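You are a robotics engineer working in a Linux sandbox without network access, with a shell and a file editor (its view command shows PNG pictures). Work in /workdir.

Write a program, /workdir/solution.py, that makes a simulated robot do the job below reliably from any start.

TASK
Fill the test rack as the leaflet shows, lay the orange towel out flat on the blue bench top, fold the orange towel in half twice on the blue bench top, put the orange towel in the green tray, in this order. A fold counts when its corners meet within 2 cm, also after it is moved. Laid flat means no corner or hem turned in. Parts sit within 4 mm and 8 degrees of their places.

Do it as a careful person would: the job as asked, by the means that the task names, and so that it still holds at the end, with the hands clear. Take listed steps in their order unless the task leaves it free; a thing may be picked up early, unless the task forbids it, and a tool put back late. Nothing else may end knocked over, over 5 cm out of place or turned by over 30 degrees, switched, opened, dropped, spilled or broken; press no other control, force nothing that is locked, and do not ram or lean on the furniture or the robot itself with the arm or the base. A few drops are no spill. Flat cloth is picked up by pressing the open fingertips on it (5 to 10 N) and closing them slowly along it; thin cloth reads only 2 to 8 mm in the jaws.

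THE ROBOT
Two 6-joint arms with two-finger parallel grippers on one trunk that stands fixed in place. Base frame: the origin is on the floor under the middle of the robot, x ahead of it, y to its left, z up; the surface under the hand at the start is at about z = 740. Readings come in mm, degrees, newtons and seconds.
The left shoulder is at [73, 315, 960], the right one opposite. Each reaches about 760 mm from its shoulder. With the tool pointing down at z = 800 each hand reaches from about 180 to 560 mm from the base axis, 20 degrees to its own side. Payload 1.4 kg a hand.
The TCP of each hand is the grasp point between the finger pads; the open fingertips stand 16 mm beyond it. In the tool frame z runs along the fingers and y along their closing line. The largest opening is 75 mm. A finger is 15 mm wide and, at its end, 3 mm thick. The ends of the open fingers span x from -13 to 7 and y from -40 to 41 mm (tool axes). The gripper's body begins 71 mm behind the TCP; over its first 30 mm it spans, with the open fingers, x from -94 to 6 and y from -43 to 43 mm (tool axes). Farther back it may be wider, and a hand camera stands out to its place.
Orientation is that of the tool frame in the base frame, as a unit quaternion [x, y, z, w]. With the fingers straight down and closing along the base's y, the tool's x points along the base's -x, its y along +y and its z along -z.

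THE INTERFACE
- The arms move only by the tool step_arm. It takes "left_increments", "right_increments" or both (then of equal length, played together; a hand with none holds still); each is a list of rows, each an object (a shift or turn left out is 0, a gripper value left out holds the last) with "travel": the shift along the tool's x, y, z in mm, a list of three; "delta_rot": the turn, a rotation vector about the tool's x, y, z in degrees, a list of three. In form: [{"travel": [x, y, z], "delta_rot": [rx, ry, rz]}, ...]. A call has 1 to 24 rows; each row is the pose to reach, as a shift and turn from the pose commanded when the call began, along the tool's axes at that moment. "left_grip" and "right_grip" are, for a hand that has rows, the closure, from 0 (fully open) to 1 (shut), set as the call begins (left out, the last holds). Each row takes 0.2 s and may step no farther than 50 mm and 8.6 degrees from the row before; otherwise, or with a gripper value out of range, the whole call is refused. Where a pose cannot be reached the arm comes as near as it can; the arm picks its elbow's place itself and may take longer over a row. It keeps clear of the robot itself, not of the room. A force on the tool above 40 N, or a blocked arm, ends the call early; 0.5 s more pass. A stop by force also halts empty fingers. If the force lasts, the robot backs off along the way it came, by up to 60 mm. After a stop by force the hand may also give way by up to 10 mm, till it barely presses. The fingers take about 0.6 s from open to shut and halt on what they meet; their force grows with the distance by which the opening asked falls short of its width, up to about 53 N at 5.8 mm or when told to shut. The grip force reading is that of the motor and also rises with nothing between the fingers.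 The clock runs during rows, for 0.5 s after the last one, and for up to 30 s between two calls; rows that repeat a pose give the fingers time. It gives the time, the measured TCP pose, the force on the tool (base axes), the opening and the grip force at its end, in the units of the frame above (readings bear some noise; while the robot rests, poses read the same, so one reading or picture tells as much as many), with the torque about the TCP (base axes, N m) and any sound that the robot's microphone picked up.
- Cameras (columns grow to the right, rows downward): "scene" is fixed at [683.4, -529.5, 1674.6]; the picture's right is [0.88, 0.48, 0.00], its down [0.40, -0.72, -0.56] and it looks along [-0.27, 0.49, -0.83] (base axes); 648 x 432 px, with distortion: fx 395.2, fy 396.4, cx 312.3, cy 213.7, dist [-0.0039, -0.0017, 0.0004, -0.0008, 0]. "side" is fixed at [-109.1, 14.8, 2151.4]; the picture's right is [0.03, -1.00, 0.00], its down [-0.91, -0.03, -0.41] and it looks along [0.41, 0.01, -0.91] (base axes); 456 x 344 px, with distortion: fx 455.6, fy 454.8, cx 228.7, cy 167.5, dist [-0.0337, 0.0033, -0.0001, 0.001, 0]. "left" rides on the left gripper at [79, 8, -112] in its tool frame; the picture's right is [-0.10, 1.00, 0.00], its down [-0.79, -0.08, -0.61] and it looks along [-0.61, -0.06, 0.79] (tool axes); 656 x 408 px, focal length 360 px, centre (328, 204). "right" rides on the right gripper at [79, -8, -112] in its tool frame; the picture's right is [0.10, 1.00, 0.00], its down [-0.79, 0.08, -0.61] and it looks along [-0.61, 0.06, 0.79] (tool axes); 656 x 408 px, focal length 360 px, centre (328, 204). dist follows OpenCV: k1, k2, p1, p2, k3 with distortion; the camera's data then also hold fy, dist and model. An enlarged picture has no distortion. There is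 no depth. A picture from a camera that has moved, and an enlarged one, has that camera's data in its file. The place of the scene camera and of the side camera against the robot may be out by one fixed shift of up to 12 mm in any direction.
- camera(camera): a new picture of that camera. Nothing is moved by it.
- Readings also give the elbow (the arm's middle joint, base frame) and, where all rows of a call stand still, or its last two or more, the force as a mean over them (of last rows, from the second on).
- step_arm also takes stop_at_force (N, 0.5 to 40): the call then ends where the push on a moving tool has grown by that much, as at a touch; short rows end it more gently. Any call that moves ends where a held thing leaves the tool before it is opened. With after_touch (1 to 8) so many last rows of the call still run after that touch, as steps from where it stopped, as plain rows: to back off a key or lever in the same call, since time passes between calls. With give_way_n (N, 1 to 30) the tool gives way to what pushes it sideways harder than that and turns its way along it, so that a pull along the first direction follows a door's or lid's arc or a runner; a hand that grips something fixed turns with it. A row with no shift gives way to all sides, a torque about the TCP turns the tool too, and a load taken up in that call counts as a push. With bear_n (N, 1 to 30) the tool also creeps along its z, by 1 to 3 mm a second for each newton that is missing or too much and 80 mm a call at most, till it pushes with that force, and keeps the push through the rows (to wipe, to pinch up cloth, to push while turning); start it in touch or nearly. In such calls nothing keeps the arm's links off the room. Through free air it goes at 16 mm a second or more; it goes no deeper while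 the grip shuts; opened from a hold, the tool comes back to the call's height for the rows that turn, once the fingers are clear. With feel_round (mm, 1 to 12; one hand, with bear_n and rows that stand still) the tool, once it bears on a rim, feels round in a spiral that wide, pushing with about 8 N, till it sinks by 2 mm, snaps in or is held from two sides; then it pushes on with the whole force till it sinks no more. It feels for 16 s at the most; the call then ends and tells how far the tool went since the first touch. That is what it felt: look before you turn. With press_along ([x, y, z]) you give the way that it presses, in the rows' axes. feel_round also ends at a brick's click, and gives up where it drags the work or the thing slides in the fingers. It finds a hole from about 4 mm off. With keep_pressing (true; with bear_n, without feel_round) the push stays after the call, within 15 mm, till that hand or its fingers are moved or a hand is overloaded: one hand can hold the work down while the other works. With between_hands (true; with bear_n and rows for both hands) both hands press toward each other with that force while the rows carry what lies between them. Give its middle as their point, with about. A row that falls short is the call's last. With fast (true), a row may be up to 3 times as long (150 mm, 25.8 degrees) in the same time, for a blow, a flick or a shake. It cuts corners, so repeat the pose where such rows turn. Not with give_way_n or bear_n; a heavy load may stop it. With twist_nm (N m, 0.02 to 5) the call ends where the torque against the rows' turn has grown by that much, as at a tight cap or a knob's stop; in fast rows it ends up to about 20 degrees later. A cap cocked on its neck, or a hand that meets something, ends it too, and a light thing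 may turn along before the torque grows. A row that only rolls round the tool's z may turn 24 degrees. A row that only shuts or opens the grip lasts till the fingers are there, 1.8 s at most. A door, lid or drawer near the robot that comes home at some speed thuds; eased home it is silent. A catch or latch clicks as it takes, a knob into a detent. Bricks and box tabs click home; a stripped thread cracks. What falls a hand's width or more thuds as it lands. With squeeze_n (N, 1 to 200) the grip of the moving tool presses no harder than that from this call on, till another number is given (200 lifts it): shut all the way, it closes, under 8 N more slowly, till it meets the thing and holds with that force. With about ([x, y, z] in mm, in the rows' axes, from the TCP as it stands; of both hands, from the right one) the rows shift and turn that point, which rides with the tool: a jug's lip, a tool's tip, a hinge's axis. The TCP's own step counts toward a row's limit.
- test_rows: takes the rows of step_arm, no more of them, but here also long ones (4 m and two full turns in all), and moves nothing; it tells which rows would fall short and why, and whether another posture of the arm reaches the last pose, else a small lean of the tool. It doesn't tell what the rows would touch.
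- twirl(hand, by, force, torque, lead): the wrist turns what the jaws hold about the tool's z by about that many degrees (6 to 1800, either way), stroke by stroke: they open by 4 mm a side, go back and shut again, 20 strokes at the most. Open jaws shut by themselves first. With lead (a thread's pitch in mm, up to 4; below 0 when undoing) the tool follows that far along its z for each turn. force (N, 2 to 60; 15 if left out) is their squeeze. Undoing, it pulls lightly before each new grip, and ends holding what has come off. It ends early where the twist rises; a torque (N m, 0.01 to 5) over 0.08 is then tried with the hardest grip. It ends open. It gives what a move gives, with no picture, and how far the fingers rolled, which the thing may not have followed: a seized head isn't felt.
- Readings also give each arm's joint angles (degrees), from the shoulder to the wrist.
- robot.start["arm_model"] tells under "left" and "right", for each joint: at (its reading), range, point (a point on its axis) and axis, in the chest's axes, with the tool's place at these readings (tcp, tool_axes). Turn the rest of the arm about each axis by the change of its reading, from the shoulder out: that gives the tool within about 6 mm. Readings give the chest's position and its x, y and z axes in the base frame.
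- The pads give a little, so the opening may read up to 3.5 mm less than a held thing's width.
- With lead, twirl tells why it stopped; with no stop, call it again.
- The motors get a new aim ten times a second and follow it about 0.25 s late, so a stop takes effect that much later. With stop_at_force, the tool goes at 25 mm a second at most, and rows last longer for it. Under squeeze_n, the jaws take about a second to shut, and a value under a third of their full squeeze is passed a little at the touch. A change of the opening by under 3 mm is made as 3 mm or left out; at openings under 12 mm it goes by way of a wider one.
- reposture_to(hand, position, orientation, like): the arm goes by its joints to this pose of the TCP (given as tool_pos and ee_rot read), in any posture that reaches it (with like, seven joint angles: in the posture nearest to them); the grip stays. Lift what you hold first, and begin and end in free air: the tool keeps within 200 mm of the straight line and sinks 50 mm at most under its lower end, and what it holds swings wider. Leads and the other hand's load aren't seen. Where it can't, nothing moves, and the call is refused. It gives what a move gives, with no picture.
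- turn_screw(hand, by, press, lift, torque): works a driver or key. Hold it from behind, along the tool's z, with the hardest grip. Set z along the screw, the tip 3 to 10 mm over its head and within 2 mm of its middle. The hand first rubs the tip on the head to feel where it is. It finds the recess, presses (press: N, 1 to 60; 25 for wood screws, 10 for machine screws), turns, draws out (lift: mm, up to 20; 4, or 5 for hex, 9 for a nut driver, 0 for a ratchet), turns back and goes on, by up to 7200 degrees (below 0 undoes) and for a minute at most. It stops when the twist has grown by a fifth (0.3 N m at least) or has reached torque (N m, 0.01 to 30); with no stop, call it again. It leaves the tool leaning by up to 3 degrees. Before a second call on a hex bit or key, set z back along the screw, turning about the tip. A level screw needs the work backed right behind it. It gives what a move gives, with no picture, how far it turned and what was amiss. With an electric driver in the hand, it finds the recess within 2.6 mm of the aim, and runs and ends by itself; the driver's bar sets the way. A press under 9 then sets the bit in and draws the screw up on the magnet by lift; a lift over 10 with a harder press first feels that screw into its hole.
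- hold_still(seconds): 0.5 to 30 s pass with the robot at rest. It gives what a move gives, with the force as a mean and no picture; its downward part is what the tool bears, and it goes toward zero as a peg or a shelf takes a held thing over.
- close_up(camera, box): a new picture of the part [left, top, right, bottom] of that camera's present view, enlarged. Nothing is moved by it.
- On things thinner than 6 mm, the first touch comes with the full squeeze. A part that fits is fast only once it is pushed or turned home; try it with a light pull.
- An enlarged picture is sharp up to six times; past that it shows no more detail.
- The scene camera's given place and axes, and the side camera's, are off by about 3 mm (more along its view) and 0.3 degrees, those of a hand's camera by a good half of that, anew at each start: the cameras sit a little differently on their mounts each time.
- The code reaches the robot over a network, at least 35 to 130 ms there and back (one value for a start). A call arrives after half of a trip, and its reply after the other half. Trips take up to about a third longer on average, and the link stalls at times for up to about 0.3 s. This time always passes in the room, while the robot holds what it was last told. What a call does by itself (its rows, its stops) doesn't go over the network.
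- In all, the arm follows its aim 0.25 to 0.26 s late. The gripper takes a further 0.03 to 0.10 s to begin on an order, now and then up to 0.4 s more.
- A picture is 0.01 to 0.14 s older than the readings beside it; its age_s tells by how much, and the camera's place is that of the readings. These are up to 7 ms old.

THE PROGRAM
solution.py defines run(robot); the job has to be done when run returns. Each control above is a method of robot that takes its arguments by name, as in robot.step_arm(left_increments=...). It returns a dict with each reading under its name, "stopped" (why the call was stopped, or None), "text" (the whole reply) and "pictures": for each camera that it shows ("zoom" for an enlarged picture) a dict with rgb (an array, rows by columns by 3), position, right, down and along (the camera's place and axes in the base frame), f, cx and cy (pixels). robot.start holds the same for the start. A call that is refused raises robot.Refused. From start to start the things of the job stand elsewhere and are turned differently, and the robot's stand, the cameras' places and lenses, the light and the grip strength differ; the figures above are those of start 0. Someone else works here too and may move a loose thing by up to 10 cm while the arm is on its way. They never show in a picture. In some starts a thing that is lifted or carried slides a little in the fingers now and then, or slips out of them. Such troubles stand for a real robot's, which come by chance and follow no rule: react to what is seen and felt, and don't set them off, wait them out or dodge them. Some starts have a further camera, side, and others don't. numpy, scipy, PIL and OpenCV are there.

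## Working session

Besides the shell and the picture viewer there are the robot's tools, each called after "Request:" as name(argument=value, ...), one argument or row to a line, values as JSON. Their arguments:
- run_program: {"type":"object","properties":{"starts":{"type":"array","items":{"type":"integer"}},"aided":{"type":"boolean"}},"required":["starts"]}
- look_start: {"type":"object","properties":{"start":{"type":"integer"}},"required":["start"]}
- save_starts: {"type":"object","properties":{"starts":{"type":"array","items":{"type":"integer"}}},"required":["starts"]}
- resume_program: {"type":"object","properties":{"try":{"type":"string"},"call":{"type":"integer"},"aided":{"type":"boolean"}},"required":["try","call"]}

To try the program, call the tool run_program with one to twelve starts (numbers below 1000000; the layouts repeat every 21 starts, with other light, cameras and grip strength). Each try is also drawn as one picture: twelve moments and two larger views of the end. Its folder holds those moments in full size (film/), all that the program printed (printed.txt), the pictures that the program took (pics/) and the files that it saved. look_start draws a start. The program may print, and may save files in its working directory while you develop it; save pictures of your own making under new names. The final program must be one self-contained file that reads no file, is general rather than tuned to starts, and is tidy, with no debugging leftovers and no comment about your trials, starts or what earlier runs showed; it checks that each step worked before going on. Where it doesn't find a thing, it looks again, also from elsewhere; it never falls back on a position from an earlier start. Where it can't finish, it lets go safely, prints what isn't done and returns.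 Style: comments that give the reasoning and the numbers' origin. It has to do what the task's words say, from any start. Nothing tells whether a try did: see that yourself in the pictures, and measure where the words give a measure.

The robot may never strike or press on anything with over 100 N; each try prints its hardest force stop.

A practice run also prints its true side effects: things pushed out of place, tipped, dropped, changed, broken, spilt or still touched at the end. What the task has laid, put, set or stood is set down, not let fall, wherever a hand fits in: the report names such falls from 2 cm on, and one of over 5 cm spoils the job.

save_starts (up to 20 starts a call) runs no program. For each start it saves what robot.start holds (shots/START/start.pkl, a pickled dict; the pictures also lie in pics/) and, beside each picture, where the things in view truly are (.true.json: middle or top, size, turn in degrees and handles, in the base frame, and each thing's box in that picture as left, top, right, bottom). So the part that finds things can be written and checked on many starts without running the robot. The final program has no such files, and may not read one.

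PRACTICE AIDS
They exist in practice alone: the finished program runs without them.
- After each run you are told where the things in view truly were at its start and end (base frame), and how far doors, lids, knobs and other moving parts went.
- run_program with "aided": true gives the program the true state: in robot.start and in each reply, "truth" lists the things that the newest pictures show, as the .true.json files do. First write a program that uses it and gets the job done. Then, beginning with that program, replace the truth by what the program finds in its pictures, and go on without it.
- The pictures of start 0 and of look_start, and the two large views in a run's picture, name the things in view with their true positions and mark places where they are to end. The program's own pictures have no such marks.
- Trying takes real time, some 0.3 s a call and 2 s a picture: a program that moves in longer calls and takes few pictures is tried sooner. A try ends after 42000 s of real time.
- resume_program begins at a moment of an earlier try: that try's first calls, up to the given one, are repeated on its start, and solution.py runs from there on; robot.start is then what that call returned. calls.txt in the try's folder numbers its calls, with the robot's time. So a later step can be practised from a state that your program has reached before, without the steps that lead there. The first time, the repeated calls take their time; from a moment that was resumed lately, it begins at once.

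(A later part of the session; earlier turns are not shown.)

```bash
cd /workdir; cat src/10_vision.py src/30_calibrate.py
```

```text
# ---------------------------------------------------------------- pictures

BENCH_TINTS = {}    # the bench's colour in each camera, from its first picture


class Picture:
    """A picture without distortion and the pose of its camera (axes: right,
    down, along)."""

    def __init__(self, camera, data):
        self.camera = camera
        self.focal = np.array([data["f"], data.get("fy", data["f"])], float)
        self.centre = np.array([data["cx"], data["cy"]], float)
        self.rgb = np.ascontiguousarray(data["rgb"], np.uint8)
        if np.any(data.get("dist", 0)):
            matrix = np.diag([*self.focal, 1.0])
            matrix[:2, 2] = self.centre
            self.rgb = cv2.undistort(self.rgb, matrix, np.asarray(data["dist"], float))
        self.size = np.array(self.rgb.shape[1::-1])
        axes = np.array([data["right"], data["down"], data["along"]], float).T
        self.read_pose = np.array(data["position"], float), turn(turn_of(axes))
        self.pose = self.read_pose
        self.hidden = np.zeros(self.rgb.shape[:2], np.uint8)    # by the hand's own parts

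    def project(self, points, pose=None):
        position, axes = pose or self.pose
        local = (np.asarray(points, float) - position) @ axes
        return local[..., :2] / np.maximum(local[..., 2:], 1.0) * self.focal + self.centre

    def rays(self, pixels):
        return flat((np.asarray(pixels, float) - self.centre) / self.focal, 1.0) @ self.pose[1].T

    def on_plane(self, pixels, z=BENCH_Z):
        """Where the pixels' rays meet a level plane (far off if they rise)."""
        rays = self.rays(pixels)
        return self.pose[0] + rays * (z - self.pose[0][2]) / np.minimum(rays[..., 2:], -0.02)

    def shows(self, pixels, margin=2):
        return np.all((pixels >= margin) & (pixels <= self.size - 1 - margin), axis=-1)

    def sees(self, points):
        """Which of a two-dimensional array of points are in plain view."""
        pixels = self.project(points)
        return self.shows(pixels) & (sample(self.hidden, pixels) == 0)

    def pixel_size(self, point):
        return norm(point - self.pose[0]) / self.focal[0]

    def copy(self):
        twin = copy.copy(self)
        twin.hidden = self.hidden.copy()
        return twin

    def hide(self, points, margin, pose=None):
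        """Mark the view as blocked by a convex thing; the margin is in degrees."""
        hull = cv2.convexHull(np.int32(np.clip(self.project(points, pose), -9999, 9999)))
        cv2.fillConvexPoly(self.hidden, hull, 255)
        cv2.polylines(self.hidden, [hull], True, 255, int(2 * self.focal[0] * np.radians(margin)) + 1)

    def smooth(self):
        return cv2.GaussianBlur(self.rgb.astype(np.float32), (0, 0), 0.8)

    def colours(self):
        """Masks of the colours in the scene.  They go by the logarithms of red
        and of blue over green, and of green itself, each against the bench's;
        that takes out the camera's cast and exposure.  The limits lie half way
        between the values measured on the things."""
        logs = np.log(self.smooth + 4)
        tints = np.dstack([logs[..., 0] - logs[..., 1], logs[..., 2] - logs[..., 1], logs[..., 1]])
        plain = tints[::3, ::3][self.hidden[::3, ::3] == 0]
        if self.camera not in BENCH_TINTS:
            within_reach = flat(grid((250, 650), (-500, 600), 10))
            seen = sample(tints, self.project(within_reach))[self.sees(within_reach)]
            blueness = seen[:, 1] - seen[:, 0]
            BENCH_TINTS[self.camera] = np.median(seen[blueness >= np.percentile(blueness, 60)], 0)
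        alike = norm(plain[:, :2] - BENCH_TINTS[self.camera][:2]) < 0.07
        bench = np.median(plain[alike], 0) if alike.mean() > 0.05 else BENCH_TINTS[self.camera]
        red, blue, light = np.moveaxis(tints - bench, -1, 0)
        grey = np.hypot(red - 0.19, blue + 0.12) < 0.17
        masks = {"bench": (np.hypot(red, blue) < 0.1) & (light > -0.6),
                 "blue": blue - red > 0.45,
                 "green": (red < -0.25) & (blue < -0.2),
                 "red": (red > 0.7) & (blue > -0.6),
                 "yellow": (blue < -0.7) & (red > 0) & (red < 0.39),
                 "orange": (blue < -0.6) & (red >= 0.39),
                 "dark": grey & (light < -0.5),
                 "white": grey & (red - blue > 0.2) & (light > -0.1)}
        return {name: (mask & (self.hidden == 0)).astype(np.float32) for name, mask in masks.items()}


def sample(image, pixels):
    """Values of an image at a two-dimensional array of pixels."""
    pixels = np.clip(pixels, -9, 9999).astype(np.float32)
    return cv2.remap(image, pixels[..., 0], pixels[..., 1], cv2.INTER_LINEAR,
                     borderMode=cv2.BORDER_REPLICATE)


def grid(x_range, y_range, step):
    """The x and y of a map's cells; rows go along x, columns along y."""
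    return np.stack(np.meshgrid(np.arange(*x_range, step), np.arange(*y_range, step),
                                indexing="ij"), -1)


def peak_offsets(offsets, strength, score):
    """For each row the offset with the best score, refined by a parabola
    through the strength there, and that strength."""
    rows, best = np.arange(len(score)), score[:, 1:-1].argmax(1) + 1
    before, here, after = (strength[rows, best + k] for k in (-1, 0, 1))
    part = np.clip(0.5 * (before - after) / np.minimum(before - 2 * here + after, -1e-3), -1, 1)
    return offsets[best] + part * (offsets[1] - offsets[0]), here


def robust_fit(errors, start, spread, noise):
    """Parameters that bring errors(parameters) to zero.  Errors far above the
    median lose their weight; `spread` says how far from zero each parameter is
    expected to lie, against errors of the size `noise`."""
    x = np.array(start, float)
    prior = np.diag((noise / np.asarray(spread, float)) ** 2)
    for _ in range(6):
        e = errors(x)
        slopes = np.stack([(errors(x + 0.01 * d) - e) / 0.01 for d in np.eye(len(x))], 1)
        weight = 1 / (1 + (e / max(3 * np.median(abs(e)), noise)) ** 2) ** 2
        x = x - np.linalg.solve(slopes.T @ (slopes * weight[:, None]) + prior,
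                                slopes.T @ (weight * e) + prior @ x)
    return x


# -------------------------------------------------------------- the rack
# Measured in enlarged pictures.  The rack's frame lies in the middle of its
# top; x points from the square holes to the rings, y towards the blue ring.

RACK_HALF = np.array([43.0, 93.0])
RACK_TOP = BENCH_Z + 28
HOLE_DEPTH = 22.0
RINGS = {"blue": (22, 69), "green": (22, 25), "red": (22, -19)}
SQUARES = [(-22, 69), (-22, 25), (-22, -19)]
CUP_HOLE = (0, -68)
RING_RADIUS, SQUARE_HALF, CUP_HOLE_RADIUS = 18.4, 10.85, 17.7


def rack_outline():
    """Points on the borders of the rack's white top, and the normals that
    lead off the white."""
    points, normals = [], []
    for centre, radius in [(c, RING_RADIUS) for c in RINGS.values()] + [(CUP_HOLE, CUP_HOLE_RADIUS)]:
        for angle in np.arange(0, 360, 11.25):
            out = rot_z(angle)[:2, 0]
            points.append(centre + radius * out)
            normals.append(-out)
    for angle in (0, 90, 180, 270):
        out, along = rot_z(angle)[:2, :2].T
        for centre in SQUARES:
            for u in np.linspace(-8, 8, 6):
                points.append(centre + SQUARE_HALF * out + u * along)
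                normals.append(-out)
        half = abs(along) @ RACK_HALF
        for u in np.arange(4 - half, half - 3, 5):
            points.append(out * RACK_HALF + u * along)
            normals.append(out)
    return flat(points, 0), flat(normals, 0)


RACK_POINTS, RACK_NORMALS = rack_outline()


def match_rack(picture, x_range, y_range, yaws, step):
    """Score and pose of the best match of the rack's white top within the
    ranges, with the picture laid onto the plane of that top."""
    size = 2 * int(105 / step) + 1
    reach = step * (size // 2)
    cells = grid((x_range[0] - reach, x_range[1] + reach + step),
                 (y_range[0] - reach, y_range[1] + reach + step), step)
    pixels = picture.project(flat(cells, RACK_TOP))
    white = picture.rgb.min(2).astype(np.float32)
    blur = 0.4 * step / picture.pixel_size(flat(cells.mean((0, 1)), RACK_TOP))
    plan = sample(cv2.GaussianBlur(white, (0, 0), max(blur, 0.3)), pixels)
    seen = picture.shows(pixels)
    plan[~seen] = np.median(white)
    plan += np.random.default_rng(0).normal(0, 4, plan.shape)   # blank areas must not match
    around = grid((-reach, reach + step / 2), (-reach, reach + step / 2), step)
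    best = (-1, None)
    for yaw in yaws:
        local = around @ rot_z(yaw)[:2, :2]
        top = np.all(abs(local) < RACK_HALF, -1)
        for centre in [*RINGS.values(), CUP_HOLE]:
            top &= norm(local - centre) > RING_RADIUS
        for centre in SQUARES:
            top &= abs(local - centre).max(-1) > SQUARE_HALF
        window = np.all(abs(local) < RACK_HALF + 10, -1)
        pattern = np.where(window, top - top[window].mean(), 0).astype(np.float32)
        window = window.astype(np.float32)
        total, squares, product = (cv2.matchTemplate(a, b, cv2.TM_CCORR) for a, b in (
            (plan, window), (plan * plan, window), (plan, pattern)))
        spread = np.sqrt(np.maximum(squares - total ** 2 / window.sum(), 1.0))
        _, score, _, (column, row) = cv2.minMaxLoc(product / spread / np.linalg.norm(pattern))
        if score > best[0]:
            best = score, (flat(cells[row, column] + reach, RACK_TOP), rot_z(yaw))
    return best


def fit_rack(picture, rack, reaches, spread=(30, 30, 30, 8, 8, 8)):
    """The rack's pose as this picture shows it, from a pose that is right to
    within reaches[0] mm, and which outline points agree with it."""
    scale = 1 / picture.pixel_size(rack[0])
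    white = picture.smooth.min(2)
    for reach in reaches:
        reach = max(reach * scale, 2.5)
        pixels, along, out = (picture.project(placed(rack, RACK_POINTS + 0.5 * d))
                              for d in (0, np.cross(RACK_NORMALS, UP), RACK_NORMALS))
        normals = unit((along - pixels)[:, ::-1] * [-1, 1])
        normals *= np.sign(((out - pixels) * normals).sum(1))[:, None]
        offsets = np.arange(-reach - 1, reach + 1.01, 0.5)
        profile = sample(white, pixels[:, None] + offsets[:, None] * normals[:, None])
        fall, offsets = profile[:, :-2] - profile[:, 2:], offsets[1:-1]
        found, strength = peak_offsets(offsets, fall, fall * np.exp(-0.35 * (offsets / reach) ** 2))
        edges = pixels + found[:, None] * normals
        inside = sample(white, (edges - 2.5 * normals)[None])[0]
        good = (strength > 3) & picture.shows(edges, 4) & picture.sees(placed(rack, [RACK_POINTS]))[0]
        if good.sum() < 30:
            return rack, np.zeros(len(good), bool)
        good &= inside > 0.55 * np.percentile(inside[good], 80)     # the hand's shadow dims the white

        def errors(change, rack=rack, edges=edges, normals=normals):
            seen = picture.project(placed(nudged(rack, change), RACK_POINTS))
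            return ((seen - edges) * normals).sum(1) / scale

        change = robust_fit(lambda x: errors(x)[good], np.zeros(6), spread, 0.25)
        good &= abs(errors(change)) < max(0.6, 0.8 / scale)
        rack = nudged(rack, change)
    return rack, good


def find_fingertips(picture, expected):
    """Pixels of the two open fingertips near the expected ones, or None if the
    ground behind them is too dark.  They point up in the picture."""
    tips = []
    for column, row in np.int32(expected):
        patch = picture.rgb[row - 16:row + 24, column - 20:column + 20].max(2).astype(np.float32)
        patch = cv2.resize(cv2.GaussianBlur(patch, (0, 0), 0.7), None, fx=4, fy=4)
        finger, ground = np.percentile(patch[-40:], 15), np.percentile(patch[:32], 5)
        if ground < 1.6 * finger:
            return None
        labels, _ = ndimage.label(patch < 0.4 * np.median(patch[:32]) + 0.6 * finger)
        own = np.bincount(labels[-1], minlength=2)[1:].argmax() + 1
        rows, columns = np.nonzero(labels == own)
        if len(rows) < 500 or rows.min() < 16:
            return None
        end = rows < rows.min() + 14
        if np.ptp(columns[end]) > 48:
            return None
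        tips.append([column - 20 + (columns[end].mean() - 1.5) / 4, row - 16 + (rows[end].mean() - 1.5) / 4])
    # Both lie equally far from where they are expected, unless one is something else.
    return np.array(tips) if np.all(np.ptp(tips - expected, axis=0) < [10, 3]) else None


# ------------------------------------------------------------- calibration
# The rack is flat, finely marked and of known height, so each picture of it
# tells where the camera was.  A few such pictures give the errors of both arms
# and of the fixed cameras, all against the same rack.

FINGERTIPS = np.array([[6.6, -39, 13.2], [6.6, 39, 13.2]])  # as the camera sees them, open
FIXED_ERRORS = np.array([8.0] * 3 + [0.3] * 3)              # from the brief
JOINT_PLAY = np.array([0.1, 0.1, 0.15, 0.2, 0.2, 0.2])      # what the offsets leave unexplained


class Sighting:
    """Points of the rack and the pixels at which a picture shows them."""

    def __init__(self, picture, rack, good):
        self.picture = picture
        self.points = RACK_POINTS[good][::good.sum() // 12]
        self.pixels = picture.project(placed(rack, self.points))


def sight_rack(picture, rack):
    """A sighting of the rack near the given pose, or None.  The camera's aim
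    is less sure than its place, so the camera is turned towards the match."""
    for reach, yaws, step in ((170, (-6, 0, 6), 4), (55, (-6, -3, 0, 3, 6), 2.5)):
        ranges = rack[0][:2, None] + [-reach, reach]
        score, found = match_rack(picture, *ranges, heading(rack[1][:, 0]) + np.array(yaws), step)
        rays = unit([found[0] - picture.pose[0], rack[0] - picture.pose[0]])
        picture.pose = picture.pose[0], turn(np.degrees(np.cross(*rays))) @ picture.pose[1]
    fit, good = fit_rack(picture, (rack[0], found[1]), (7, 4, 2, 1.2))
    return Sighting(picture, fit, good) if score > 0.5 and good.mean() > 0.6 else None


def calibrate(rig, rack, sightings, fingertips):
    """Set the errors of arms and cameras that explain the sightings and the
    fingertips' pixels best; returns the rack's pose."""
    spreads = ([[20, 20, 5]] + [ARM_ERRORS] * 2 + [FIXED_ERRORS] * len(rig.fixed)
               + [JOINT_PLAY] * len(sightings))
    cuts = np.cumsum([len(spread) for spread in spreads])
    readings = [rig.arms[s.picture.camera].reading_at(s.picture) if s.picture.camera in SIDE else None
                for s in sightings]

    def apply(x):
        (dx, dy, yaw), *parts = np.split(x, cuts[:-1])
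        for arm in rig.arms.values():
            arm.set_errors(parts.pop(0))
        for name in rig.fixed:
            rig.fixed_errors[name] = parts.pop(0)
        return nudged(rack, np.array([dx, dy, 0, 0, 0, yaw])), parts

    def errors(x):
        moved, plays = apply(x)
        misses = []
        for sighting, reading, play in zip(sightings, readings, plays):
            picture = sighting.picture
            if reading is None:
                pose = nudged(picture.read_pose, rig.fixed_errors[picture.camera])
            else:
                arm = rig.arms[picture.camera]
                pose = compose(arm.true_pose(reading + play), arm.true_mount)
            misses.append(picture.project(placed(moved, sighting.points), pose) - sighting.pixels)
        for picture, pixels in fingertips:
            misses.append(picture.project(FINGERTIPS, rig.arms[picture.camera].true_mount) - pixels)
        return np.concatenate([np.concatenate(misses).ravel() / 0.5, x / np.concatenate(spreads)])

    return apply(least_squares(errors, np.zeros(cuts[-1]), method="lm", ftol=1e-3).x)[0]
```

```bash
cd /workdir; cat src/50_bench.py
```

```text
# ---------------------------------------------------------------- the bench

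CELL = 5.0
CELLS = grid((100, 1100), (-750, 950), CELL)    # the map covers more than the arms reach
PARKED = {hand: (np.array([230.0, 560 * side, 1000]), tool_axes(55 * side)) for hand, side in SIDE.items()}
RACK_BOX = np.array([[*-RACK_HALF, BENCH_Z - RACK_TOP], [*RACK_HALF, 0]])
RACK_CORNERS = flat(RACK_HALF * [(-1, -1), (-1, 1), (1, 1), (1, -1)], 0)
TRAY_TOP = BENCH_Z + 30
LEAFLET_HEIGHT, LEAFLET_SLOPE = 275.0, 0.2   # it stands like a tent, its front leaning back


def cell_of(points):
    index = np.rint((np.asarray(points)[..., :2] - CELLS[0, 0]) / CELL).astype(int)
    return tuple(np.moveaxis(np.clip(index, 0, np.array(CELLS.shape[:2]) - 1), -1, 0))


def largest_patch(mask):
    labels, count = ndimage.label(mask)
    return labels == np.bincount(labels.ravel(), minlength=2)[1:].argmax() + 1


def on_map(picture, colour, z=BENCH_Z):
    """The cells at which a picture shows this colour, at the height z."""
    points = flat(CELLS, z)
    return (sample(picture.colours[colour], picture.project(points)) > 0.5) & picture.sees(points)


@functools.cache
def viewpoints(hand):
    """Poses above the bench from which a hand may look at it."""
    poses = [(at_height(shoulder(hand) + radius * rot_z(swing_angle)[:, 0], z), tool_axes(swing_angle + roll, lean))
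             for swing_angle in SIDE[hand] * np.arange(-70, 51, 12) for radius in (230, 300, 370, 440, 510)
             for z in (900, 960, 1020, 1090) for roll in range(-90, 91, 30) for lean in (0, 15, 30, 45)]
    poses = [pose for pose in poses if within_range(joints_for(hand, pose), 6) and joints_for(hand, pose)[1] > -25]
    return np.array([pose[0] for pose in poses]), np.array([pose[1] for pose in poses])


class Bench:
    """What is known of the things on the bench, and moves that keep off them."""

    def __init__(self, rig):
        self.rig = rig
        self.rack = None
        self.items = []         # standing loose
        self.racked = {}        # by their holes, with their poses in the rack's frame
        self.tray = None        # as a box
        # The pose of the middle of the leaflet's front foot, and half its width.
        # Until the far part of the bench has been seen, all of it counts as taken.
        self.leaflet = (np.array([570, 0, BENCH_Z]), np.eye(3)), 900
        self.blue, self.green, self.towel = np.zeros((3,) + CELLS.shape[:2], bool)

    # -- looking

    @property
    def top(self):
        """The cells of the bench top: the hull of the blue that has been seen."""
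        cells = np.argwhere(largest_patch(ndimage.binary_opening(self.blue, iterations=3)))
        top = np.zeros(self.blue.shape, np.uint8)
        return cv2.fillConvexPoly(top, cv2.convexHull(np.int32(cells[:, ::-1])), 1) > 0

    def note_furniture(self, picture):
        """Add a picture to the maps of the bench, the tray and the towel."""
        self.blue |= on_map(picture, "bench")
        self.green |= on_map(picture, "green", BENCH_Z + 3) & on_map(picture, "green", TRAY_TOP - 3)
        self.towel = (self.towel | on_map(picture, "orange")) & ~on_map(picture, "bench")
        if self.green.sum() * CELL ** 2 > 10000:
            cells = CELLS[largest_patch(self.green)]
            self.tray = np.array([flat(cells.min(0) - CELL), flat(cells.max(0) + CELL, TRAY_TOP)])

    def place_leaflet(self):
        """The leaflet stands on the largest part of the top that no picture shows bare."""
        covered = self.top & ~ndimage.binary_opening(self.blue) & ~ndimage.binary_dilation(self.towel | self.green)
        covered = largest_patch(ndimage.binary_opening(covered & (CELLS[..., 0] > 450), iterations=5))
        if covered.any():
            front = CELLS[covered.argmax(0), range(covered.shape[1])][covered.any(0)]
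            axes = rot_z(-np.degrees(np.arctan(np.median(np.divide(*(front[10:] - front[:-10]).T)))))
            local = flat(CELLS[covered]) @ axes
            foot = local[local[:, 0] < local[:, 0].min() + 100]
            low, high = foot.min(0) - CELL, foot.max(0) + CELL
            self.leaflet = (axes @ [low[0], (low[1] + high[1]) / 2, BENCH_Z], axes), (high[1] - low[1]) / 2 + 10

    def leaflet_distance(self, points):
        local = placed(inverse(self.leaflet[0]), points)
        local[..., 0] -= LEAFLET_SLOPE * np.maximum(local[..., 2], 0)
        return box_distance(local, np.array([[0, -self.leaflet[1], -99], [999, self.leaflet[1], LEAFLET_HEIGHT]]))

    def note_items(self, picture):
        """Bring the list of loose items up to date; returns those in this picture."""
        near = (norm(flat(CELLS) - picture.pose[0]) < 2.0 * (picture.pose[0][2] - BENCH_Z)) & picture.sees(flat(CELLS, 775))
        near &= ndimage.binary_dilation(self.top, iterations=2)
        if not near.any():
            return []
        found = find_items(picture, grid(*zip(CELLS[near].min(0), CELLS[near].max(0) + CELL), 2.5))
        found = [item for item in found if near[cell_of(item.place)]
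                 and box_distance(placed(inverse(self.rack), item.place), RACK_BOX) > 5]

        def stale(old):
            axis = old.place + np.outer([0.5, 0.9], old.kind.height * UP)
            gone = (sample(picture.colours["bench"], picture.project([axis])) > 0.5) & picture.sees(axis[None])
            return gone.all() or any(norm(new.place - old.place) < 18 or old.kind is new.kind is not VIAL
                                     for new in found)

        self.items = [old for old in self.items if not stale(old)] + found
        return found

    def views(self, hand, points, farthest, flattest):
        """For each of the hand's viewpoints, which of the points it shows from
        no farther than `farthest` and no flatter than the angle `flattest`."""
        arm, (places, axes) = self.rig.arms[hand], viewpoints(hand)
        rays = points - (places + axes @ arm.true_mount[0])[:, None]
        pixels = arm.view.project(rays @ (axes @ arm.true_mount[1]), (np.zeros(3), np.eye(3)))
        return (arm.view.shows(pixels, 15) & (sample(arm.view.hidden, pixels) == 0) & (norm(rays) < farthest)
                & (-unit(rays)[..., 2] > np.sin(np.radians(flattest))))

    def go_to_view(self, hand, scores):
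        """Go to the best of the hand's viewpoints that is clear; returns its number."""
        places, axes = viewpoints(hand)
        for best in np.argsort(-scores)[:min(400, (scores > 0).sum())]:
            pose = places[best], axes[best]
            if self.rig.arms[hand].reaches(pose, 2) and self.room(hand, pose) > 35:
                self.travel(hand, pose, MAX_OPENING)
                return best
        return None

    def survey(self, hand, done):
        """Look over the part of the bench within the hand's reach, view by
        view, until done() or all has been seen."""
        within = (norm(CELLS - shoulder(hand)[:2]) < 640) & (CELLS[..., 1] * SIDE[hand] > -60)
        points = flat(CELLS[::6, ::6][(self.top & within)[::6, ::6]], BENCH_Z + 30)
        seen, wanted = self.views(hand, points, 560, 42), np.ones(len(points))
        for _ in range(8):
            distance = norm(viewpoints(hand)[0] - self.rig.arms[hand].goal[0])
            best = self.go_to_view(hand, seen @ wanted - 1.5 - distance / 100)
            if best is None:
                return
            picture = self.rig.look(hand)
            note("survey")  # DEV
            self.note_furniture(picture)
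            self.note_items(picture)
            if done():
                return
            wanted[seen[best]] *= 0.15      # a thing at the picture's border may have been missed

    def find(self, kind):
        """The items of a kind, nearest the rack first; they are searched for if none is known."""
        def known():
            return [item for item in self.items if item.kind is kind]

        for hand in ("left", "right", "left"):
            if not known():
                self.park(OTHER[hand])
                self.survey(hand, known)
        if not known():
            raise Trouble(f"no {kind.name} is to be seen")
        return sorted(known(), key=lambda item: norm(item.place - self.rack[0]))

    def see_rack(self, picture, rack=None):
        """The rack's pose as a hand's picture shows it, or None if it is not
        about where it is expected."""
        rack, view, held = rack or self.rack, picture.copy(), self.rig.arms[picture.camera].held
        frames = [(rack, item) for item in self.racked.values()]
        for frame, item in frames + ([] if held is None else [(self.rig.arms[picture.camera].pose, held)]):
            for part in item.kind.parts:
                view.hide(placed(compose(frame, item.pose), part), 0.5)
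        rack, good = fit_rack(view, rack, (6, 3, 1.2), (6, 6, 2, 0.4, 0.4, 1))
        seen = view.sees(placed(rack, [RACK_POINTS])).sum()
        say("  rack", good.sum(), seen, rack[0] - self.rack[0])  # DEV
        return rack if good.sum() > max(25, 0.45 * seen) else None

    def shows_home(self, picture, rack, hole):
        """Whether the picture shows the top of a racked item where it belongs,
        by its outline and its colour; over an empty hole each is half right at most."""
        kind, pose = self.racked[hole].kind, compose(rack, self.racked[hole].pose)
        pose, quality = fit_item(picture, kind.top, pose, [1.5, 1.5, 0.5, 0, 0, 0], (3, 2, 1))
        colour, (marks, _) = next(iter(kind.marks.items()))
        marks = placed((pose[0], rot_z(heading(picture.pose[0] - pose[0]))), [m for m in marks if m[2] > 30])
        marked = sample(picture.colours[colour], picture.project([marks])).mean()
        say("racked", kind.name, round(quality, 2), round(marked, 2))  # DEV
        return quality + 0.5 * marked > 0.88

    def review_rack(self):
        """Look at the rack from above, since it may have been moved, and strike
        off the items that two pictures do not show home in it."""
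        self.park("left")
        around = placed(self.rack, np.concatenate([RACK_CORNERS * size for size in ([1, 1, 1], [3.5, 1, 1], [1, 2.1, 1])]))
        shown = self.views("right", around, 600, 45).sum(1).astype(float)
        doubted, looks = list(self.racked), 0
        for _ in range(5):
            best = self.go_to_view("right", shown)
            if best is None:
                break
            shown[norm(viewpoints("right")[0] - viewpoints("right")[0][best]) < 80] = 0
            picture = self.rig.look("right")
            note("review")  # DEV
            guess = self.rack
            for reach, turn_reach, step in ((130, 40, 4), (15, 6, 2)):
                _, guess = match_rack(picture, *(guess[0][:2, None] + [-reach, reach]),
                                      heading(guess[1][:, 0]) + np.linspace(-turn_reach, turn_reach, 11), step)
            rack = self.see_rack(picture, guess)
            if rack is not None:
                self.rack = flat(rack[0], RACK_TOP), rot_z(heading(rack[1][:, 0]))
                self.note_furniture(picture)
                self.note_items(picture)
                doubted, looks = [hole for hole in doubted if not self.shows_home(picture, rack, hole)], looks + 1
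                if not doubted or looks == 2:
                    self.racked = {hole: item for hole, item in self.racked.items() if hole not in doubted}
                    return
        raise Trouble("the rack is not to be seen")

    # -- moving

    def distance(self, points, skip=None):
        """How near the points come to the things on the bench."""
        near = [self.leaflet_distance(points)]
        if self.tray is not None:
            near.append(box_distance(points, self.tray))
        if self.rack is not None:
            in_rack = placed(inverse(self.rack), points)
            near += [box_distance(in_rack, RACK_BOX) + 15] + [item.distance(in_rack) for item in self.racked.values()]
        near += [item.distance(points) for item in self.items
                 if item is not skip and norm(item.place[:2] - points[0, :2]) < 250]
        return np.min(near)

    def room(self, hand, pose, opening=MAX_OPENING, skip=None):
        """The hand's distance from all that it must not touch.  The robot
        keeps it off its own body by the readings, so these count too."""
        points = hand_points(opening)
        as_read = placed(forward(hand, self.rig.arms[hand].reading_for(pose)), points)
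        points = placed(pose, points)
        return min(self.distance(points, skip), points[:, 2].min() - BENCH_Z + 10,
                   body_distance(hand, np.concatenate([points, as_read])).min() - 8,
                   arms_apart({hand: pose, OTHER[hand]: self.rig.arms[OTHER[hand]].goal}) - 10)

    def travel(self, hand, goal, opening=None):
        """Go up, across and down to the goal, as low as keeps the hand and its
        item well clear of things; what slips out then has not far to fall."""
        arm = self.rig.arms[hand]
        start, width = arm.goal, round(max(arm.width, opening or 0))
        heap = BENCH_Z + 80 * ndimage.binary_dilation(self.towel & self.top, iterations=3) if self.blue.any() else None

        load = [] if arm.held is None else [placed(arm.held.pose, arm.held.kind.parts[0])]

        def room(pose):
            points = placed(pose, np.concatenate(load + [hand_points(width)]))
            above = np.inf if heap is None else (points[:, 2] - heap[cell_of(points)]).min() + 8
            return min(self.room(hand, pose, width), self.distance(points), above)

        best = -np.inf, None
        for floor in np.arange(min(start[0][2], goal[0][2]), 1031, 15):
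            ends = [(at_height(point, max(point[2], floor)), axes) for point, axes in (start, goal)]
            across = [ends[0]] + swing(hand, *ends)
            dense = [blend(a, b, part) for a, b in zip(across, across[1:]) for part in (0.33, 0.67, 1)]
            least = min(map(room, dense)) if all(arm.reaches(pose, -4) for pose in across) else -1
            if least > best[0] + 1:
                best = least, across
            if least > 20:
                break
        path = [start]
        for pose in best[1] + [goal]:
            if norm(pose[0] - path[-1][0]) + norm(turn_of(pose[1] @ path[-1][1].T)) > 0.01:
                path += line(path[-1], pose, 48)
        grip = {} if opening is None else {f"{hand}_grip": 1 - opening / MAX_OPENING}
        self.rig.play({hand: eased(path)[1:] if len(path) > 1 else path}, **grip)

    def park(self, hand):
        if norm(self.rig.arms[hand].goal[0] - PARKED[hand][0]) > 40:
            self.travel(hand, PARKED[hand])

    # -- getting ready

    def find_rack(self):
        """Look for the rack with the fixed cameras, then with the hands."""
        def pictures():
            yield from map(self.rig.look, self.rig.fixed)
            for hand, y in (("right", -450), ("right", -150), ("left", 150), ("left", 450)):
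                self.park(OTHER[hand])
                for lean in (0, 20):
                    self.travel(hand, (np.array([330.0, y, 1020]), tool_axes(0, lean)))
                    yield self.rig.look(hand)

        for picture in pictures():
            _, rack = match_rack(picture, (180, 700), (-650, 650), range(0, 360, 12), 5)
            closer = self.rig.look(picture.camera, placed(rack, RACK_CORNERS * 2))
            for turned in (0, 180):     # from afar its two ends look much alike
                guess = rack[0], rot_z(turned) @ rack[1]
                score, guess = match_rack(closer, *(rack[0][:2, None] + [-30, 30]),
                                          heading(guess[1][:, 0]) + np.arange(-9, 10, 3), 2.5)
                if score > 0.6:
                    return guess
        raise Trouble("the rack is nowhere to be seen")

    def get_ready(self):
        """Find the rack, calibrate on it and map the bench."""
        rig = self.rig
        for hand in SIDE:
            rig.jump(hand, PARKED[hand])
        self.rack = self.find_rack()
        sightings, fingertips, pictures = [], [], []

        def keep(picture):
            pictures.append(picture)
            if picture.camera in SIDE:
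                tips = find_fingertips(picture, picture.project(FINGERTIPS, rig.arms[picture.camera].mount))
                fingertips.extend([] if tips is None else [(picture, tips)])

        def sight(camera):
            whole = rig.look(camera)
            keep(whole)
            small = whole.pixel_size(self.rack[0]) > 1.2
            sighting = sight_rack(rig.look(camera, placed(self.rack, RACK_CORNERS * [3, 1.8, 0])) if small else whole,
                                  self.rack)
            note("rack", ok=sighting is not None)  # DEV
            if sighting is not None:
                sightings.append(sighting)
                self.rack = calibrate(rig, self.rack, sightings, fingertips)
            return sighting is not None

        for hand in SIDE:
            keep(Picture(hand, rig.robot.start["pictures"][hand]))
        for camera in rig.fixed:
            sight(camera)
        for hand in ("right", "left"):
            self.park(OTHER[hand])
            shown = self.views(hand, placed(self.rack, RACK_CORNERS * 1.1), 680, 27).all(1)
            postures = np.array([joints_for(hand, pose) for pose in zip(*viewpoints(hand))])
            # Postures far apart tell the joints' offsets from each other.
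            novelty, count = 1000 - norm(viewpoints(hand)[0] - self.rack[0]), 0
            for _ in range(8):
                best = self.go_to_view(hand, shown * novelty)
                count += best is not None and sight(hand)
                if best is None or count == 4:
                    break
                novelty = np.minimum(novelty, norm((postures - postures[best]) * [1, 1, 1, 1, 1, 0.6]))
            if count < 2:
                raise Trouble(f"the {hand} hand's camera does not make out the rack")
            if not any(picture.camera == hand for picture, _ in fingertips):
                # They stand out against the bare bench beside the rack.
                self.travel(hand, (flat(self.rack[0] + [0, 160, 0], BENCH_Z + 150), tool_axes(-30 * SIDE[hand])))
                keep(rig.look(hand))
                self.rack = calibrate(rig, self.rack, sightings, fingertips)
        for picture in pictures[len(SIDE):] + pictures[:len(SIDE)]:
            self.note_furniture(rig.place_picture(picture))
```

```bash
cd /workdir; cat src/60_rack.py; cat src/40_items.py
```

```text
# --------------------------------------------------------- filling the rack

# The leaflet's steps: bottles into the rings of their colour, vials into the
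# square holes, the cup into the big hole.
STEPS = ([(BOTTLES[colour], ring) for colour, ring in RINGS.items()]
         + [(VIAL, square) for square in SQUARES] + [(CUP, CUP_HOLE)])
GRIP_HEIGHT = 44.0      # the fingertips stay 6 mm above the rack when an item is home
SQUEEZE = 25.0          # firm against the rim of a hole, mild for thin plastic
HOVER = 70.0            # from here the fingertips clear every item
LEANS = (0, 10, 20, 30, 40, -12)    # a leaning hand reaches farther, or nearer


def tool_yaws(item_pose, kind):
    """The yaws at which the jaws can close on an item: any, or square to a vial's faces."""
    return heading(item_pose[1][:, 0]) + np.arange(0, 360, 90) if kind.square else np.arange(-180, 180, 15)


def hover_over(grasp):
    return shifted(grasp, grasp[1][:, 2] * HOVER / grasp[1][2, 2])


def plan_grasp(bench, hand, item, leans):
    """The pose and opening that leave the fingers most room, or None."""
    arm, best = bench.rig.arms[hand], (0, None)
    heap = np.minimum(CELL * ndimage.distance_transform_edt(bench.towel), 75) + BENCH_Z
    for lean in leans:
        # The closing jaws turn a vial square to themselves, if it is not too far askew.
        for yaw, askew in itertools.product(tool_yaws(item.pose, item.kind), (0, -20, 20) if item.kind.square else [0]):
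            grasp = item.place + GRIP_HEIGHT * UP, tool_axes(yaw + askew, lean)
            way_in = [blend(grasp, hover_over(grasp), part) for part in (0, 0.15, 0.4, 1)]
            cost = 0.1 * abs(lean) + 0.25 * abs(askew) + 0.01 * norm(turn_of(grasp[1] @ arm.goal[1].T))
            if 25 - cost < best[0] or not all(arm.reaches(pose, 2) for pose in way_in):
                continue
            for gap in (11, 8, 5):
                opening = item.kind.width + 0.3 * abs(askew) + 2 * gap
                room = min(bench.room(hand, pose, opening, item) for pose in way_in)
                points = placed(grasp, hand_points(opening))
                # Brushing the towel does no harm, but pinching it would.
                soft = np.clip((points[:, 2] - heap[cell_of(points)]).min() + 5, 4, 10)
                score = 15 + min(room, gap, soft) - cost
                if room > 1 and score > best[0]:
                    best = score, (grasp, opening)
    return best[1]


def pick(bench, hand, item, leans):
    """Grip an item and lift it a little."""
    rig, arm, kind = bench.rig, bench.rig.arms[hand], item.kind
    bench.park(OTHER[hand])
    for _ in range(5):
        plan = plan_grasp(bench, hand, item, leans)
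        if plan is None:
            raise Trouble(f"no room to grip the {kind.name}")
        grasp, opening = plan
        if item.camera == hand and norm(hover_over(grasp)[0] - arm.goal[0]) < 20 and norm(
                turn_of(grasp[1] @ arm.goal[1].T)) < 17:
            break
        bench.travel(hand, hover_over(grasp), MAX_OPENING)
        bench.items.remove(item)
        found = [new for new in bench.note_items(rig.look(hand)) if new.kind is kind]
        note("hover")  # DEV
        if not found:
            raise Trouble(f"the {kind.name} is no longer where it was seen")
        item = min(found, key=lambda new, old=item: norm(new.place - old.place))
    bench.items.remove(item)
    rig.move(hand, hover_over(grasp), grasp, step=20, **{f"{hand}_grip": 1 - opening / MAX_OPENING})
    miss = placed(inverse(arm.pose), grasp[0])  # DEV
    rig.grip([hand], 0, 5, squeeze_n=SQUEEZE)
    say("pick", hand, kind.name, "miss", miss, "w", arm.width, "open", opening, "yaw", round(heading(np.cross(grasp[1][:, 1], UP))))  # DEV
    if not -4 < arm.width - kind.width < 3:
        rig.grip([hand], opening)
        raise Trouble(f"the jaws did not close on the {kind.name}")
    # The jaws centre the item and square it to themselves.
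    arm.held = Item(kind, (placed(inverse(arm.pose), item.place) * [1, 0, 1],
                           grasp[1].T @ rot_z(heading(np.cross(grasp[1][:, 1], UP)))))
    rig.move(hand, shifted(grasp, 20 * UP), step=12)


def check_grip(arm):
    if arm.width < arm.held.kind.width - 5:
        name, arm.held = arm.held.kind.name, None
        raise Trouble(f"the {name} has slipped out of the {arm.hand} hand")


def measure_held(rig, hand):
    """See how the item sits in the jaws; the bare bench should be behind it.

    One camera can't tell a shift across the fingers from a slide along them.
    Up to 3 mm it is taken for the first, which the approach may leave."""
    arm, held = rig.arms[hand], rig.arms[hand].held
    check_grip(arm)
    picture = rig.look(hand)
    picture.pose = arm.true_mount
    fits = []
    for across in (-2.5, 0, 2.5):
        pose, quality = fit_item(picture, held.kind, shifted(held.pose, [across, 0, 0]), [4, 1, 0, 1, 2, 0], (2, 1, 1))
        fits.append((quality - 0.01 * norm(pose[0] - held.pose[0]), pose))
    if max(score for score, _ in fits) < 0.8:
        for slide, swing_angle in itertools.product((-4, 0, 4, 8, 12, 16), (-18, -12, -6, 0, 6, 12, 18)):
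            guess = compose((np.array([0, 0, slide]), rot_y(swing_angle)), held.pose)
            pose, quality = fit_item(picture, held.kind, guess, [0, 1, 2, 1, 2, 0], (2, 1))
            fits.append((quality - 0.05 - 0.003 * norm(pose[0] - held.pose[0]), pose))
    score, pose = max(fits, key=lambda fit: fit[0])
    say("held", hand, held.kind.name, "q", round(score, 2), "d", pose[0] - held.pose[0], turn_of(pose[1] @ held.pose[1].T))  # DEV
    note("held", kind=held.kind.name, before=held.pose, after=pose, mount=arm.true_mount)  # DEV
    if score > 0.5:
        held.pose = pose


def holding(held, place, yaw):
    """The tool pose at which the held item stands upright at a place."""
    return compose((place, rot_z(yaw)), inverse(held.pose))


def stand(bench, hand):
    """Stand the held item on a free spot where the right hand can take it."""
    rig, arm, best = bench.rig, bench.rig.arms[hand], (-np.inf, None, None)
    held, opening = arm.held, arm.held.kind.width + 14
    bare = CELL * ndimage.distance_transform_edt(bench.top & ~bench.towel)
    for place in flat(grid((220, 520), (-160, 161), 20)).reshape(-1, 3):
        space = min(bare[cell_of(place)] + 35, bench.distance(place[None] + 10 * UP), 90)
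        score = space - 0.03 * abs(place[1]) - 0.1 * max(norm(place[:2] - shoulder("right")[:2]) - 430, 0)
        if bare[cell_of(place)] < 25 or score < best[0]:
            continue
        if plan_grasp(bench, "right", Item(CUP, (place, np.eye(3))), [0]) is None:
            continue
        for yaw in sorted(range(-120, 121, 15), key=lambda yaw: abs(yaw + 45 * SIDE[hand])):
            pose = holding(held, place, yaw)
            if all(arm.reaches(p, 3) and bench.room(hand, p, opening) > 10 for p in (pose, hover_over(pose))):
                best = score, place, yaw
                break
    _, place, yaw = best
    if place is None:
        raise Trouble("no free spot within reach")
    bench.travel(hand, holding(held, place + 20 * UP, yaw))
    measure_held(rig, hand)
    # Aiming 4 mm too low makes sure that the item is down before it is let go.
    rig.move(hand, holding(held, place + 10 * UP, yaw), holding(held, place - 4 * UP, yaw), step=10, free=False)
    stood, arm.held = compose(arm.pose, held.pose), None
    rig.grip([hand], opening)
    rig.move(hand, hover_over(arm.goal), step=25)
    bench.items.append(Item(held.kind, (flat(stood[0]), rot_z(heading(stood[1][:, 0])))))
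    return bench.items[-1]


def settle(rig, hand, pose):
    """Come down to a pose with every joint turning the way it will go on to
    turn.  Friction then leaves the same error each time, which can be taken off."""
    arm = rig.arms[hand]
    end = arm.reading_for(pose)
    back = arm.reading_for(shifted(pose, 12 * UP)) - end
    back = np.where(back < -0.1, np.minimum(back, -0.7), np.maximum(back, 0.7))
    path = line(arm.goal, arm.true_pose(end + back), 15)
    rig.play({hand: path + [arm.true_pose(end + part * back) for part in (1, 0.6, 0.3, 0.1, 0.03, 0, 0)]}, False)


def try_hole(bench, hole, yaw):
    """Line the held item up over its hole by eye and push it in.  The holes
    leave 1 mm all round, so it may meet the rim; then it is lifted for a new go."""
    rig, arm = bench.rig, bench.rig.arms["right"]
    held, misses = arm.held, 0
    goal = holding(held, placed(bench.rack, hole + 9 * UP), yaw)
    wanted = hole + 5 * UP, bench.rack[1].T @ rot_z(yaw)

    def observe():
        """The rack's pose as the camera sees it now, and the item's in the rack's frame."""
        check_grip(arm)
        rack = bench.see_rack(rig.look("right"))
        note("over", kind=held.kind.name, before=held.pose, after=held.pose, mount=arm.true_mount)  # DEV
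        if rack is None:
            raise Trouble("the rack is not where it was")
        return rack, compose(inverse(rack), compose(arm.pose, held.pose))

    for go in range(12):
        settle(rig, "right", goal)
        rack, seen = observe()
        say("over", held.kind.name, "foot", seen[0] - hole, turn_of(seen[1] @ wanted[1].T))  # DEV
        # The joints stop with a scatter of about 1 mm, so the errors are averaged.
        corrected = compose(compose(compose(rack, wanted), inverse(compose(rack, seen))), goal)
        start, goal = goal, blend(goal, corrected, 1 / min(go + 1, 3))
        if norm((seen[0] - hole)[:2]) > 0.9 + 0.07 * go:
            continue
        top = arm.pose[0][2] - seen[0][2]
        drift = arm.pose[0]  # DEV
        rig.move("right", shifted(start, -(seen[0][2] + 11) * UP), step=4, free=False)
        say("down", round(top - arm.pose[0][2], 1), arm.pose[0] - drift, arm.force)  # DEV
        if top - arm.pose[0][2] > 5:
            rig.move("right", shifted(start, -(seen[0][2] + HOLE_DEPTH + 5) * UP), step=6, free=False)
            say("home", round(top - arm.pose[0][2], 1), arm.force)  # DEV
            if top - arm.pose[0][2] > HOLE_DEPTH - 6:
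                return True
            rig.move("right", start, step=10, free=False)
        else:
            # The foot is on the rim, which tells how far from the camera it is.
            ray = unit(held.pose[0] - arm.true_mount[0])
            slide = ray * np.clip(observe()[1][0][2], -8, 8) / ray[2]
            held.pose, goal = shifted(held.pose, slide), shifted(goal, -goal[1] @ slide)
            say("rim", slide)  # DEV
        misses += 1
        if misses == 5:
            break
    rig.move("right", shifted(goal, 12 * UP), step=10, free=False)
    return False


def insert(bench, hole):
    """Put the right hand's item into a hole of the rack."""
    rig, arm = bench.rig, bench.rig.arms["right"]
    held, kind, centre = arm.held, arm.held.kind, flat(hole, 0)
    measure_held(rig, "right")

    def score(yaw):
        poses = [holding(held, placed(bench.rack, centre + z * UP), yaw) for z in (-HOLE_DEPTH, 0, 60)]
        if not all(arm.reaches(pose, 2) for pose in poses):
            return -np.inf
        return min(min(bench.room("right", pose, kind.width + 8) for pose in poses), 12) - 0.02 * abs(wrap(yaw))

    yaw = max(tool_yaws(bench.rack, kind), key=score)
    bench.travel("right", holding(held, placed(bench.rack, centre + 22 * UP), yaw))
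    if not try_hole(bench, centre, yaw):
        raise Trouble(f"the {kind.name} does not go into its hole")
    arm.held = None
    rig.grip(["right"], kind.width + 10)
    rig.move("right", shifted(arm.goal, 20 * UP), shifted(arm.goal, (HOVER + 10) * UP), step=25, free=False)
    bench.racked[hole] = Item(kind, (centre - HOLE_DEPTH * UP, np.eye(3)))
    picture = rig.look("right")
    note("racked")  # DEV
    if not bench.shows_home(picture, bench.see_rack(picture) or bench.rack, hole):
        bench.review_rack()


def rack_item(bench, kind, hole):
    """The left hand passes on what the right hand can't reach, by way of the bench."""
    ways = [("right", [0]), ("left", LEANS), ("right", LEANS)]
    for item, (hand, leans) in itertools.product(bench.find(kind), ways):
        if plan_grasp(bench, hand, item, leans) is not None:
            if leans is LEANS:
                pick(bench, hand, item, leans)
                item = stand(bench, hand)
            pick(bench, "right", item, [0])
            return insert(bench, hole)
    raise Trouble(f"neither hand can grip the {kind.name}")


def free_hands(bench):
    """After trouble: put down what is still held and draw the hands back."""
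    for hand, arm in bench.rig.arms.items():
        if arm.goal[0][2] < BENCH_Z + GRIP_HEIGHT + HOVER - 5:
            bench.rig.move(hand, (at_height(arm.goal[0], BENCH_Z + GRIP_HEIGHT + HOVER), arm.goal[1]), step=20)
        if arm.held is not None and arm.width > arm.held.kind.width - 5:
            stand(bench, hand)
        arm.held = None


def fill_rack(bench):
    bench.survey("left", lambda: len(bench.items) >= len(STEPS))
    bench.place_leaflet()
    say("items", [(i.kind.name, i.place[:2].round().tolist()) for i in bench.items], "leaflet", bench.leaflet[0][0], round(heading(bench.leaflet[0][1][:, 0])), bench.leaflet[1], "tray", bench.tray.ravel())  # DEV
    for _ in range(len(STEPS) + 8):
        undone = [(kind, hole) for kind, hole in STEPS if hole not in bench.racked]
        try:
            if undone:
                rack_item(bench, *undone[0])
            else:
                bench.review_rack()
                if len(bench.racked) == len(STEPS):
                    return
        except Trouble as trouble:
            print(f"Trying again: {trouble}.")
            say("TROUBLE", trouble)  # DEV
            free_hands(bench)
            bench.review_rack()
    raise Trouble("missing in the rack: " + ", ".join(kind.name for kind, hole in STEPS if hole not in bench.racked))
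# ------------------------------------------------- bottles, vials and the cup

class Kind:
    """The shape and look of a kind of item, measured in enlarged pictures.

    `parts` are its convex parts from the bottom up, each as (height, radius)
    pairs; a square part gives half its side.  `marks` tell for a colour where
    it must show and where it must not, as (towards the camera, sideways, up).
    The share of the marks that are right and that of the outline which is seen
    must add up to `least`.
    """

    def __init__(self, name, parts, marks, least, square=False):
        self.name, self.marks, self.least, self.square = name, marks, least, square
        self.columns = [(max(radius for _, radius in part), part[-1][0]) for part in parts]
        self.width, self.height = 2 * self.columns[0][0], self.columns[-1][1]
        angles = np.radians(np.arange(45, 405, 90 if square else 12))
        ring = np.stack([np.cos(angles), np.sin(angles)], 1) * (np.sqrt(2) if square else 1)
        self.parts = [np.concatenate([flat(radius * ring, z) for z, radius in part]) for part in parts]

    @property
    def top(self):
        """The kind's uppermost part, as far as it stands out of the rack."""
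        top = copy.copy(self)
        top.parts = [np.maximum(self.parts[-1], [-np.inf, -np.inf, HOLE_DEPTH])]
        return top


def bottle(colour):
    least = 0.7 if colour == "blue" else 0.85   # blue on blue has a faint outline
    return Kind(f"{colour} bottle", [[(0, 12), (43, 12), (49, 7.8)], [(49, 7.8), (61, 7.8), (72, 3.6)]], {
        colour: ([(4, 9, 45), (4, -9, 45), (10, 0, 46), (12, 0, 39), (9, 7, 41), (9, -7, 41)],
                 [(0, 17, 40), (0, -17, 40), (0, 17, 10), (0, -17, 10), (18, 0, 0)]),
        "white": ([(0, 0, 71), (0, 4, 62), (0, -4, 62), (5, 0, 58)], [])}, least)


BOTTLES = {colour: bottle(colour) for colour in RINGS}
# Print and shadows are dark too, so a vial needs much more evidence.
VIAL = Kind("vial", [[(0, 8.5), (1.7, 10), (50, 10)], [(50, 10.4), (58, 10.4), (60, 9.2)]], {
    "dark": ([(0, 0, 60), (7, 0, 60), (-7, 0, 60), (0, 7, 60), (0, -7, 60), (9, 0, 55)],
             [(0, 18, 60), (0, -18, 60), (-18, 0, 60), (-13, 13, 60), (-13, -13, 60),
              (15, 0, 40), (10, 10, 35), (10, -10, 35)])}, 1.38, square=True)
CUP = Kind("cup", [[(0, 16.5), (50, 16.9)]], {
    "yellow": ([(15, 0, 50), (-15, 0, 50), (0, 15, 50), (0, -15, 50), (-10, 10, 50), (-10, -10, 50),
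                (17, 0, 25), (15, 0, 5)],
               [(0, 22, 50), (0, -22, 50), (-22, 0, 50), (-16, 16, 50), (-16, -16, 50), (24, 0, 0)])}, 0.85)
KINDS = [*BOTTLES.values(), VIAL, CUP]


class Item:
    """An upright item; its pose is that of the middle of its foot."""

    def __init__(self, kind, pose, camera=None):
        self.kind, self.pose, self.camera = kind, pose, camera

    @property
    def place(self):
        return self.pose[0]

    def distance(self, points):
        local = placed(inverse(self.pose), points)
        return np.min([column_distance(local, *column, self.kind.square) for column in self.kind.columns], 0)


def item_outline(picture, kind, pose):
    """Points of the item (in its own frame) that lie on the borders of its
    parts in the picture, with their pixels and outward normals."""
    points, normals, above = [], [], []
    for part in kind.parts[::-1]:
        pixels = picture.project(placed(pose, part)).astype(np.float32)
        hull = cv2.convexHull(pixels, returnPoints=False)[:, 0]
        for a, b in zip(hull, np.roll(hull, -1)):
            count = int(norm(part[b] - part[a]) / 2.5) + 1
            for share in (np.arange(count) + 0.5) / count:
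                pixel = pixels[a] + share * (pixels[b] - pixels[a])
                if all(cv2.pointPolygonTest(other, pixel.tolist(), True) < -1 for other in above):
                    points.append(part[a] + share * (part[b] - part[a]))
                    normals.append(unit((pixels[b] - pixels[a])[::-1] * [1, -1]))
        above.append(pixels[hull])
    return np.array(points), picture.project(placed(pose, points)), np.array(normals)


def fit_item(picture, kind, pose, spread, reaches):
    """The pose at which the item's outline lies on edges in the picture, and
    the share of the outline that does.  `spread` tells how far each of the
    three shifts and three turns may be out."""
    scale = 1 / picture.pixel_size(pose[0])
    middle = np.array([0, 0, 0.7 * kind.height])
    change, spread = np.zeros(6), np.maximum(spread, 0.001)

    def changed(change):
        return compose(nudged((placed(pose, middle), pose[1]), change), (-middle, np.eye(3)))

    for reach in reaches:
        reach = max(reach * scale, 2.0)
        points, pixels, normals = item_outline(picture, kind, changed(change))
        offsets = np.arange(-reach - 1.5, reach + 1.51, 0.5)
        profile = sample(picture.smooth, pixels[:, None] + offsets[:, None] * normals[:, None])
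        contrast, offsets = norm(profile[:, 2:] - profile[:, :-2]), offsets[1:-1]
        found, strength = peak_offsets(offsets, contrast, contrast * np.exp(-0.5 * (offsets / reach) ** 2))
        edges = pixels + found[:, None] * normals
        seen = picture.sees(placed(changed(change), points)[None])[0]
        good = seen & (strength > 5)
        if good.sum() < 12:
            return pose, 0.0

        def errors(change, points=points, edges=edges, normals=normals):
            return ((picture.project(placed(changed(change), points)) - edges) * normals).sum(1) / scale

        change = robust_fit(lambda x: errors(x)[good], change, spread, 0.3)
        good &= abs(errors(change)) < max(0.7, 0.9 / scale)
    # The long sides fit wherever the item is along them, so its ends count more.
    axis = unit(np.subtract(*picture.project(placed(pose, [middle, 0 * middle]))))
    weight = 1 + 3 * (normals @ axis) ** 2
    sharp = np.minimum(strength / 15, 1)
    return changed(change), (good * sharp) @ weight / max(seen @ weight, 0.6 * weight.sum())


def find_items(picture, cells):
    """The items that stand on these cells of the bench (a map's x and y)."""
    cells, items = flat(cells), []
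    towards = unit(flat(picture.pose[0] - cells, 0))
    for kind in KINDS:
        colour = next(iter(kind.marks))
        near = ndimage.maximum_filter(picture.colours[colour], int(picture.focal[0] / 12))
        hinted = (sample(near, picture.project(cells + 0.8 * kind.height * UP)) > 0.5) & picture.sees(
            cells + 0.8 * kind.height * UP)
        if not hinted.any():
            continue
        axes = np.stack([towards[hinted], np.cross(UP, towards[hinted]), 0 * towards[hinted] + UP], 1)
        score = hinted.astype(float)
        for colour, marks in kind.marks.items():
            for wanted, offsets in zip((1, 0), marks):
                if offsets:
                    pixels = picture.project(cells[hinted, None] + offsets @ axes)
                    shown = ndimage.map_coordinates(picture.colours[colour], pixels.T[::-1], order=1)
                    score[hinted] *= 1 - abs(shown - wanted).mean(0)
        score = ndimage.gaussian_filter(score, 0.7)
        while score.max() > max(0.4, kind.least - 0.8):
            place, marked = cells.reshape(-1, 3)[score.argmax()], score.max()
            score[norm(cells - place) < kind.width] = 0
            fits = [fit_item(picture, kind, (place, rot_z(yaw)), [5, 5, 0, 0, 0, 20 * kind.square], (3, 2, 1))
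                    for yaw in ((0, 30, 60) if kind.square else (0,))]
            pose, quality = max(fits, key=lambda fit: fit[1])
            if marked + quality > kind.least:
                items.append(Item(kind, pose, picture.camera))
    return items
```

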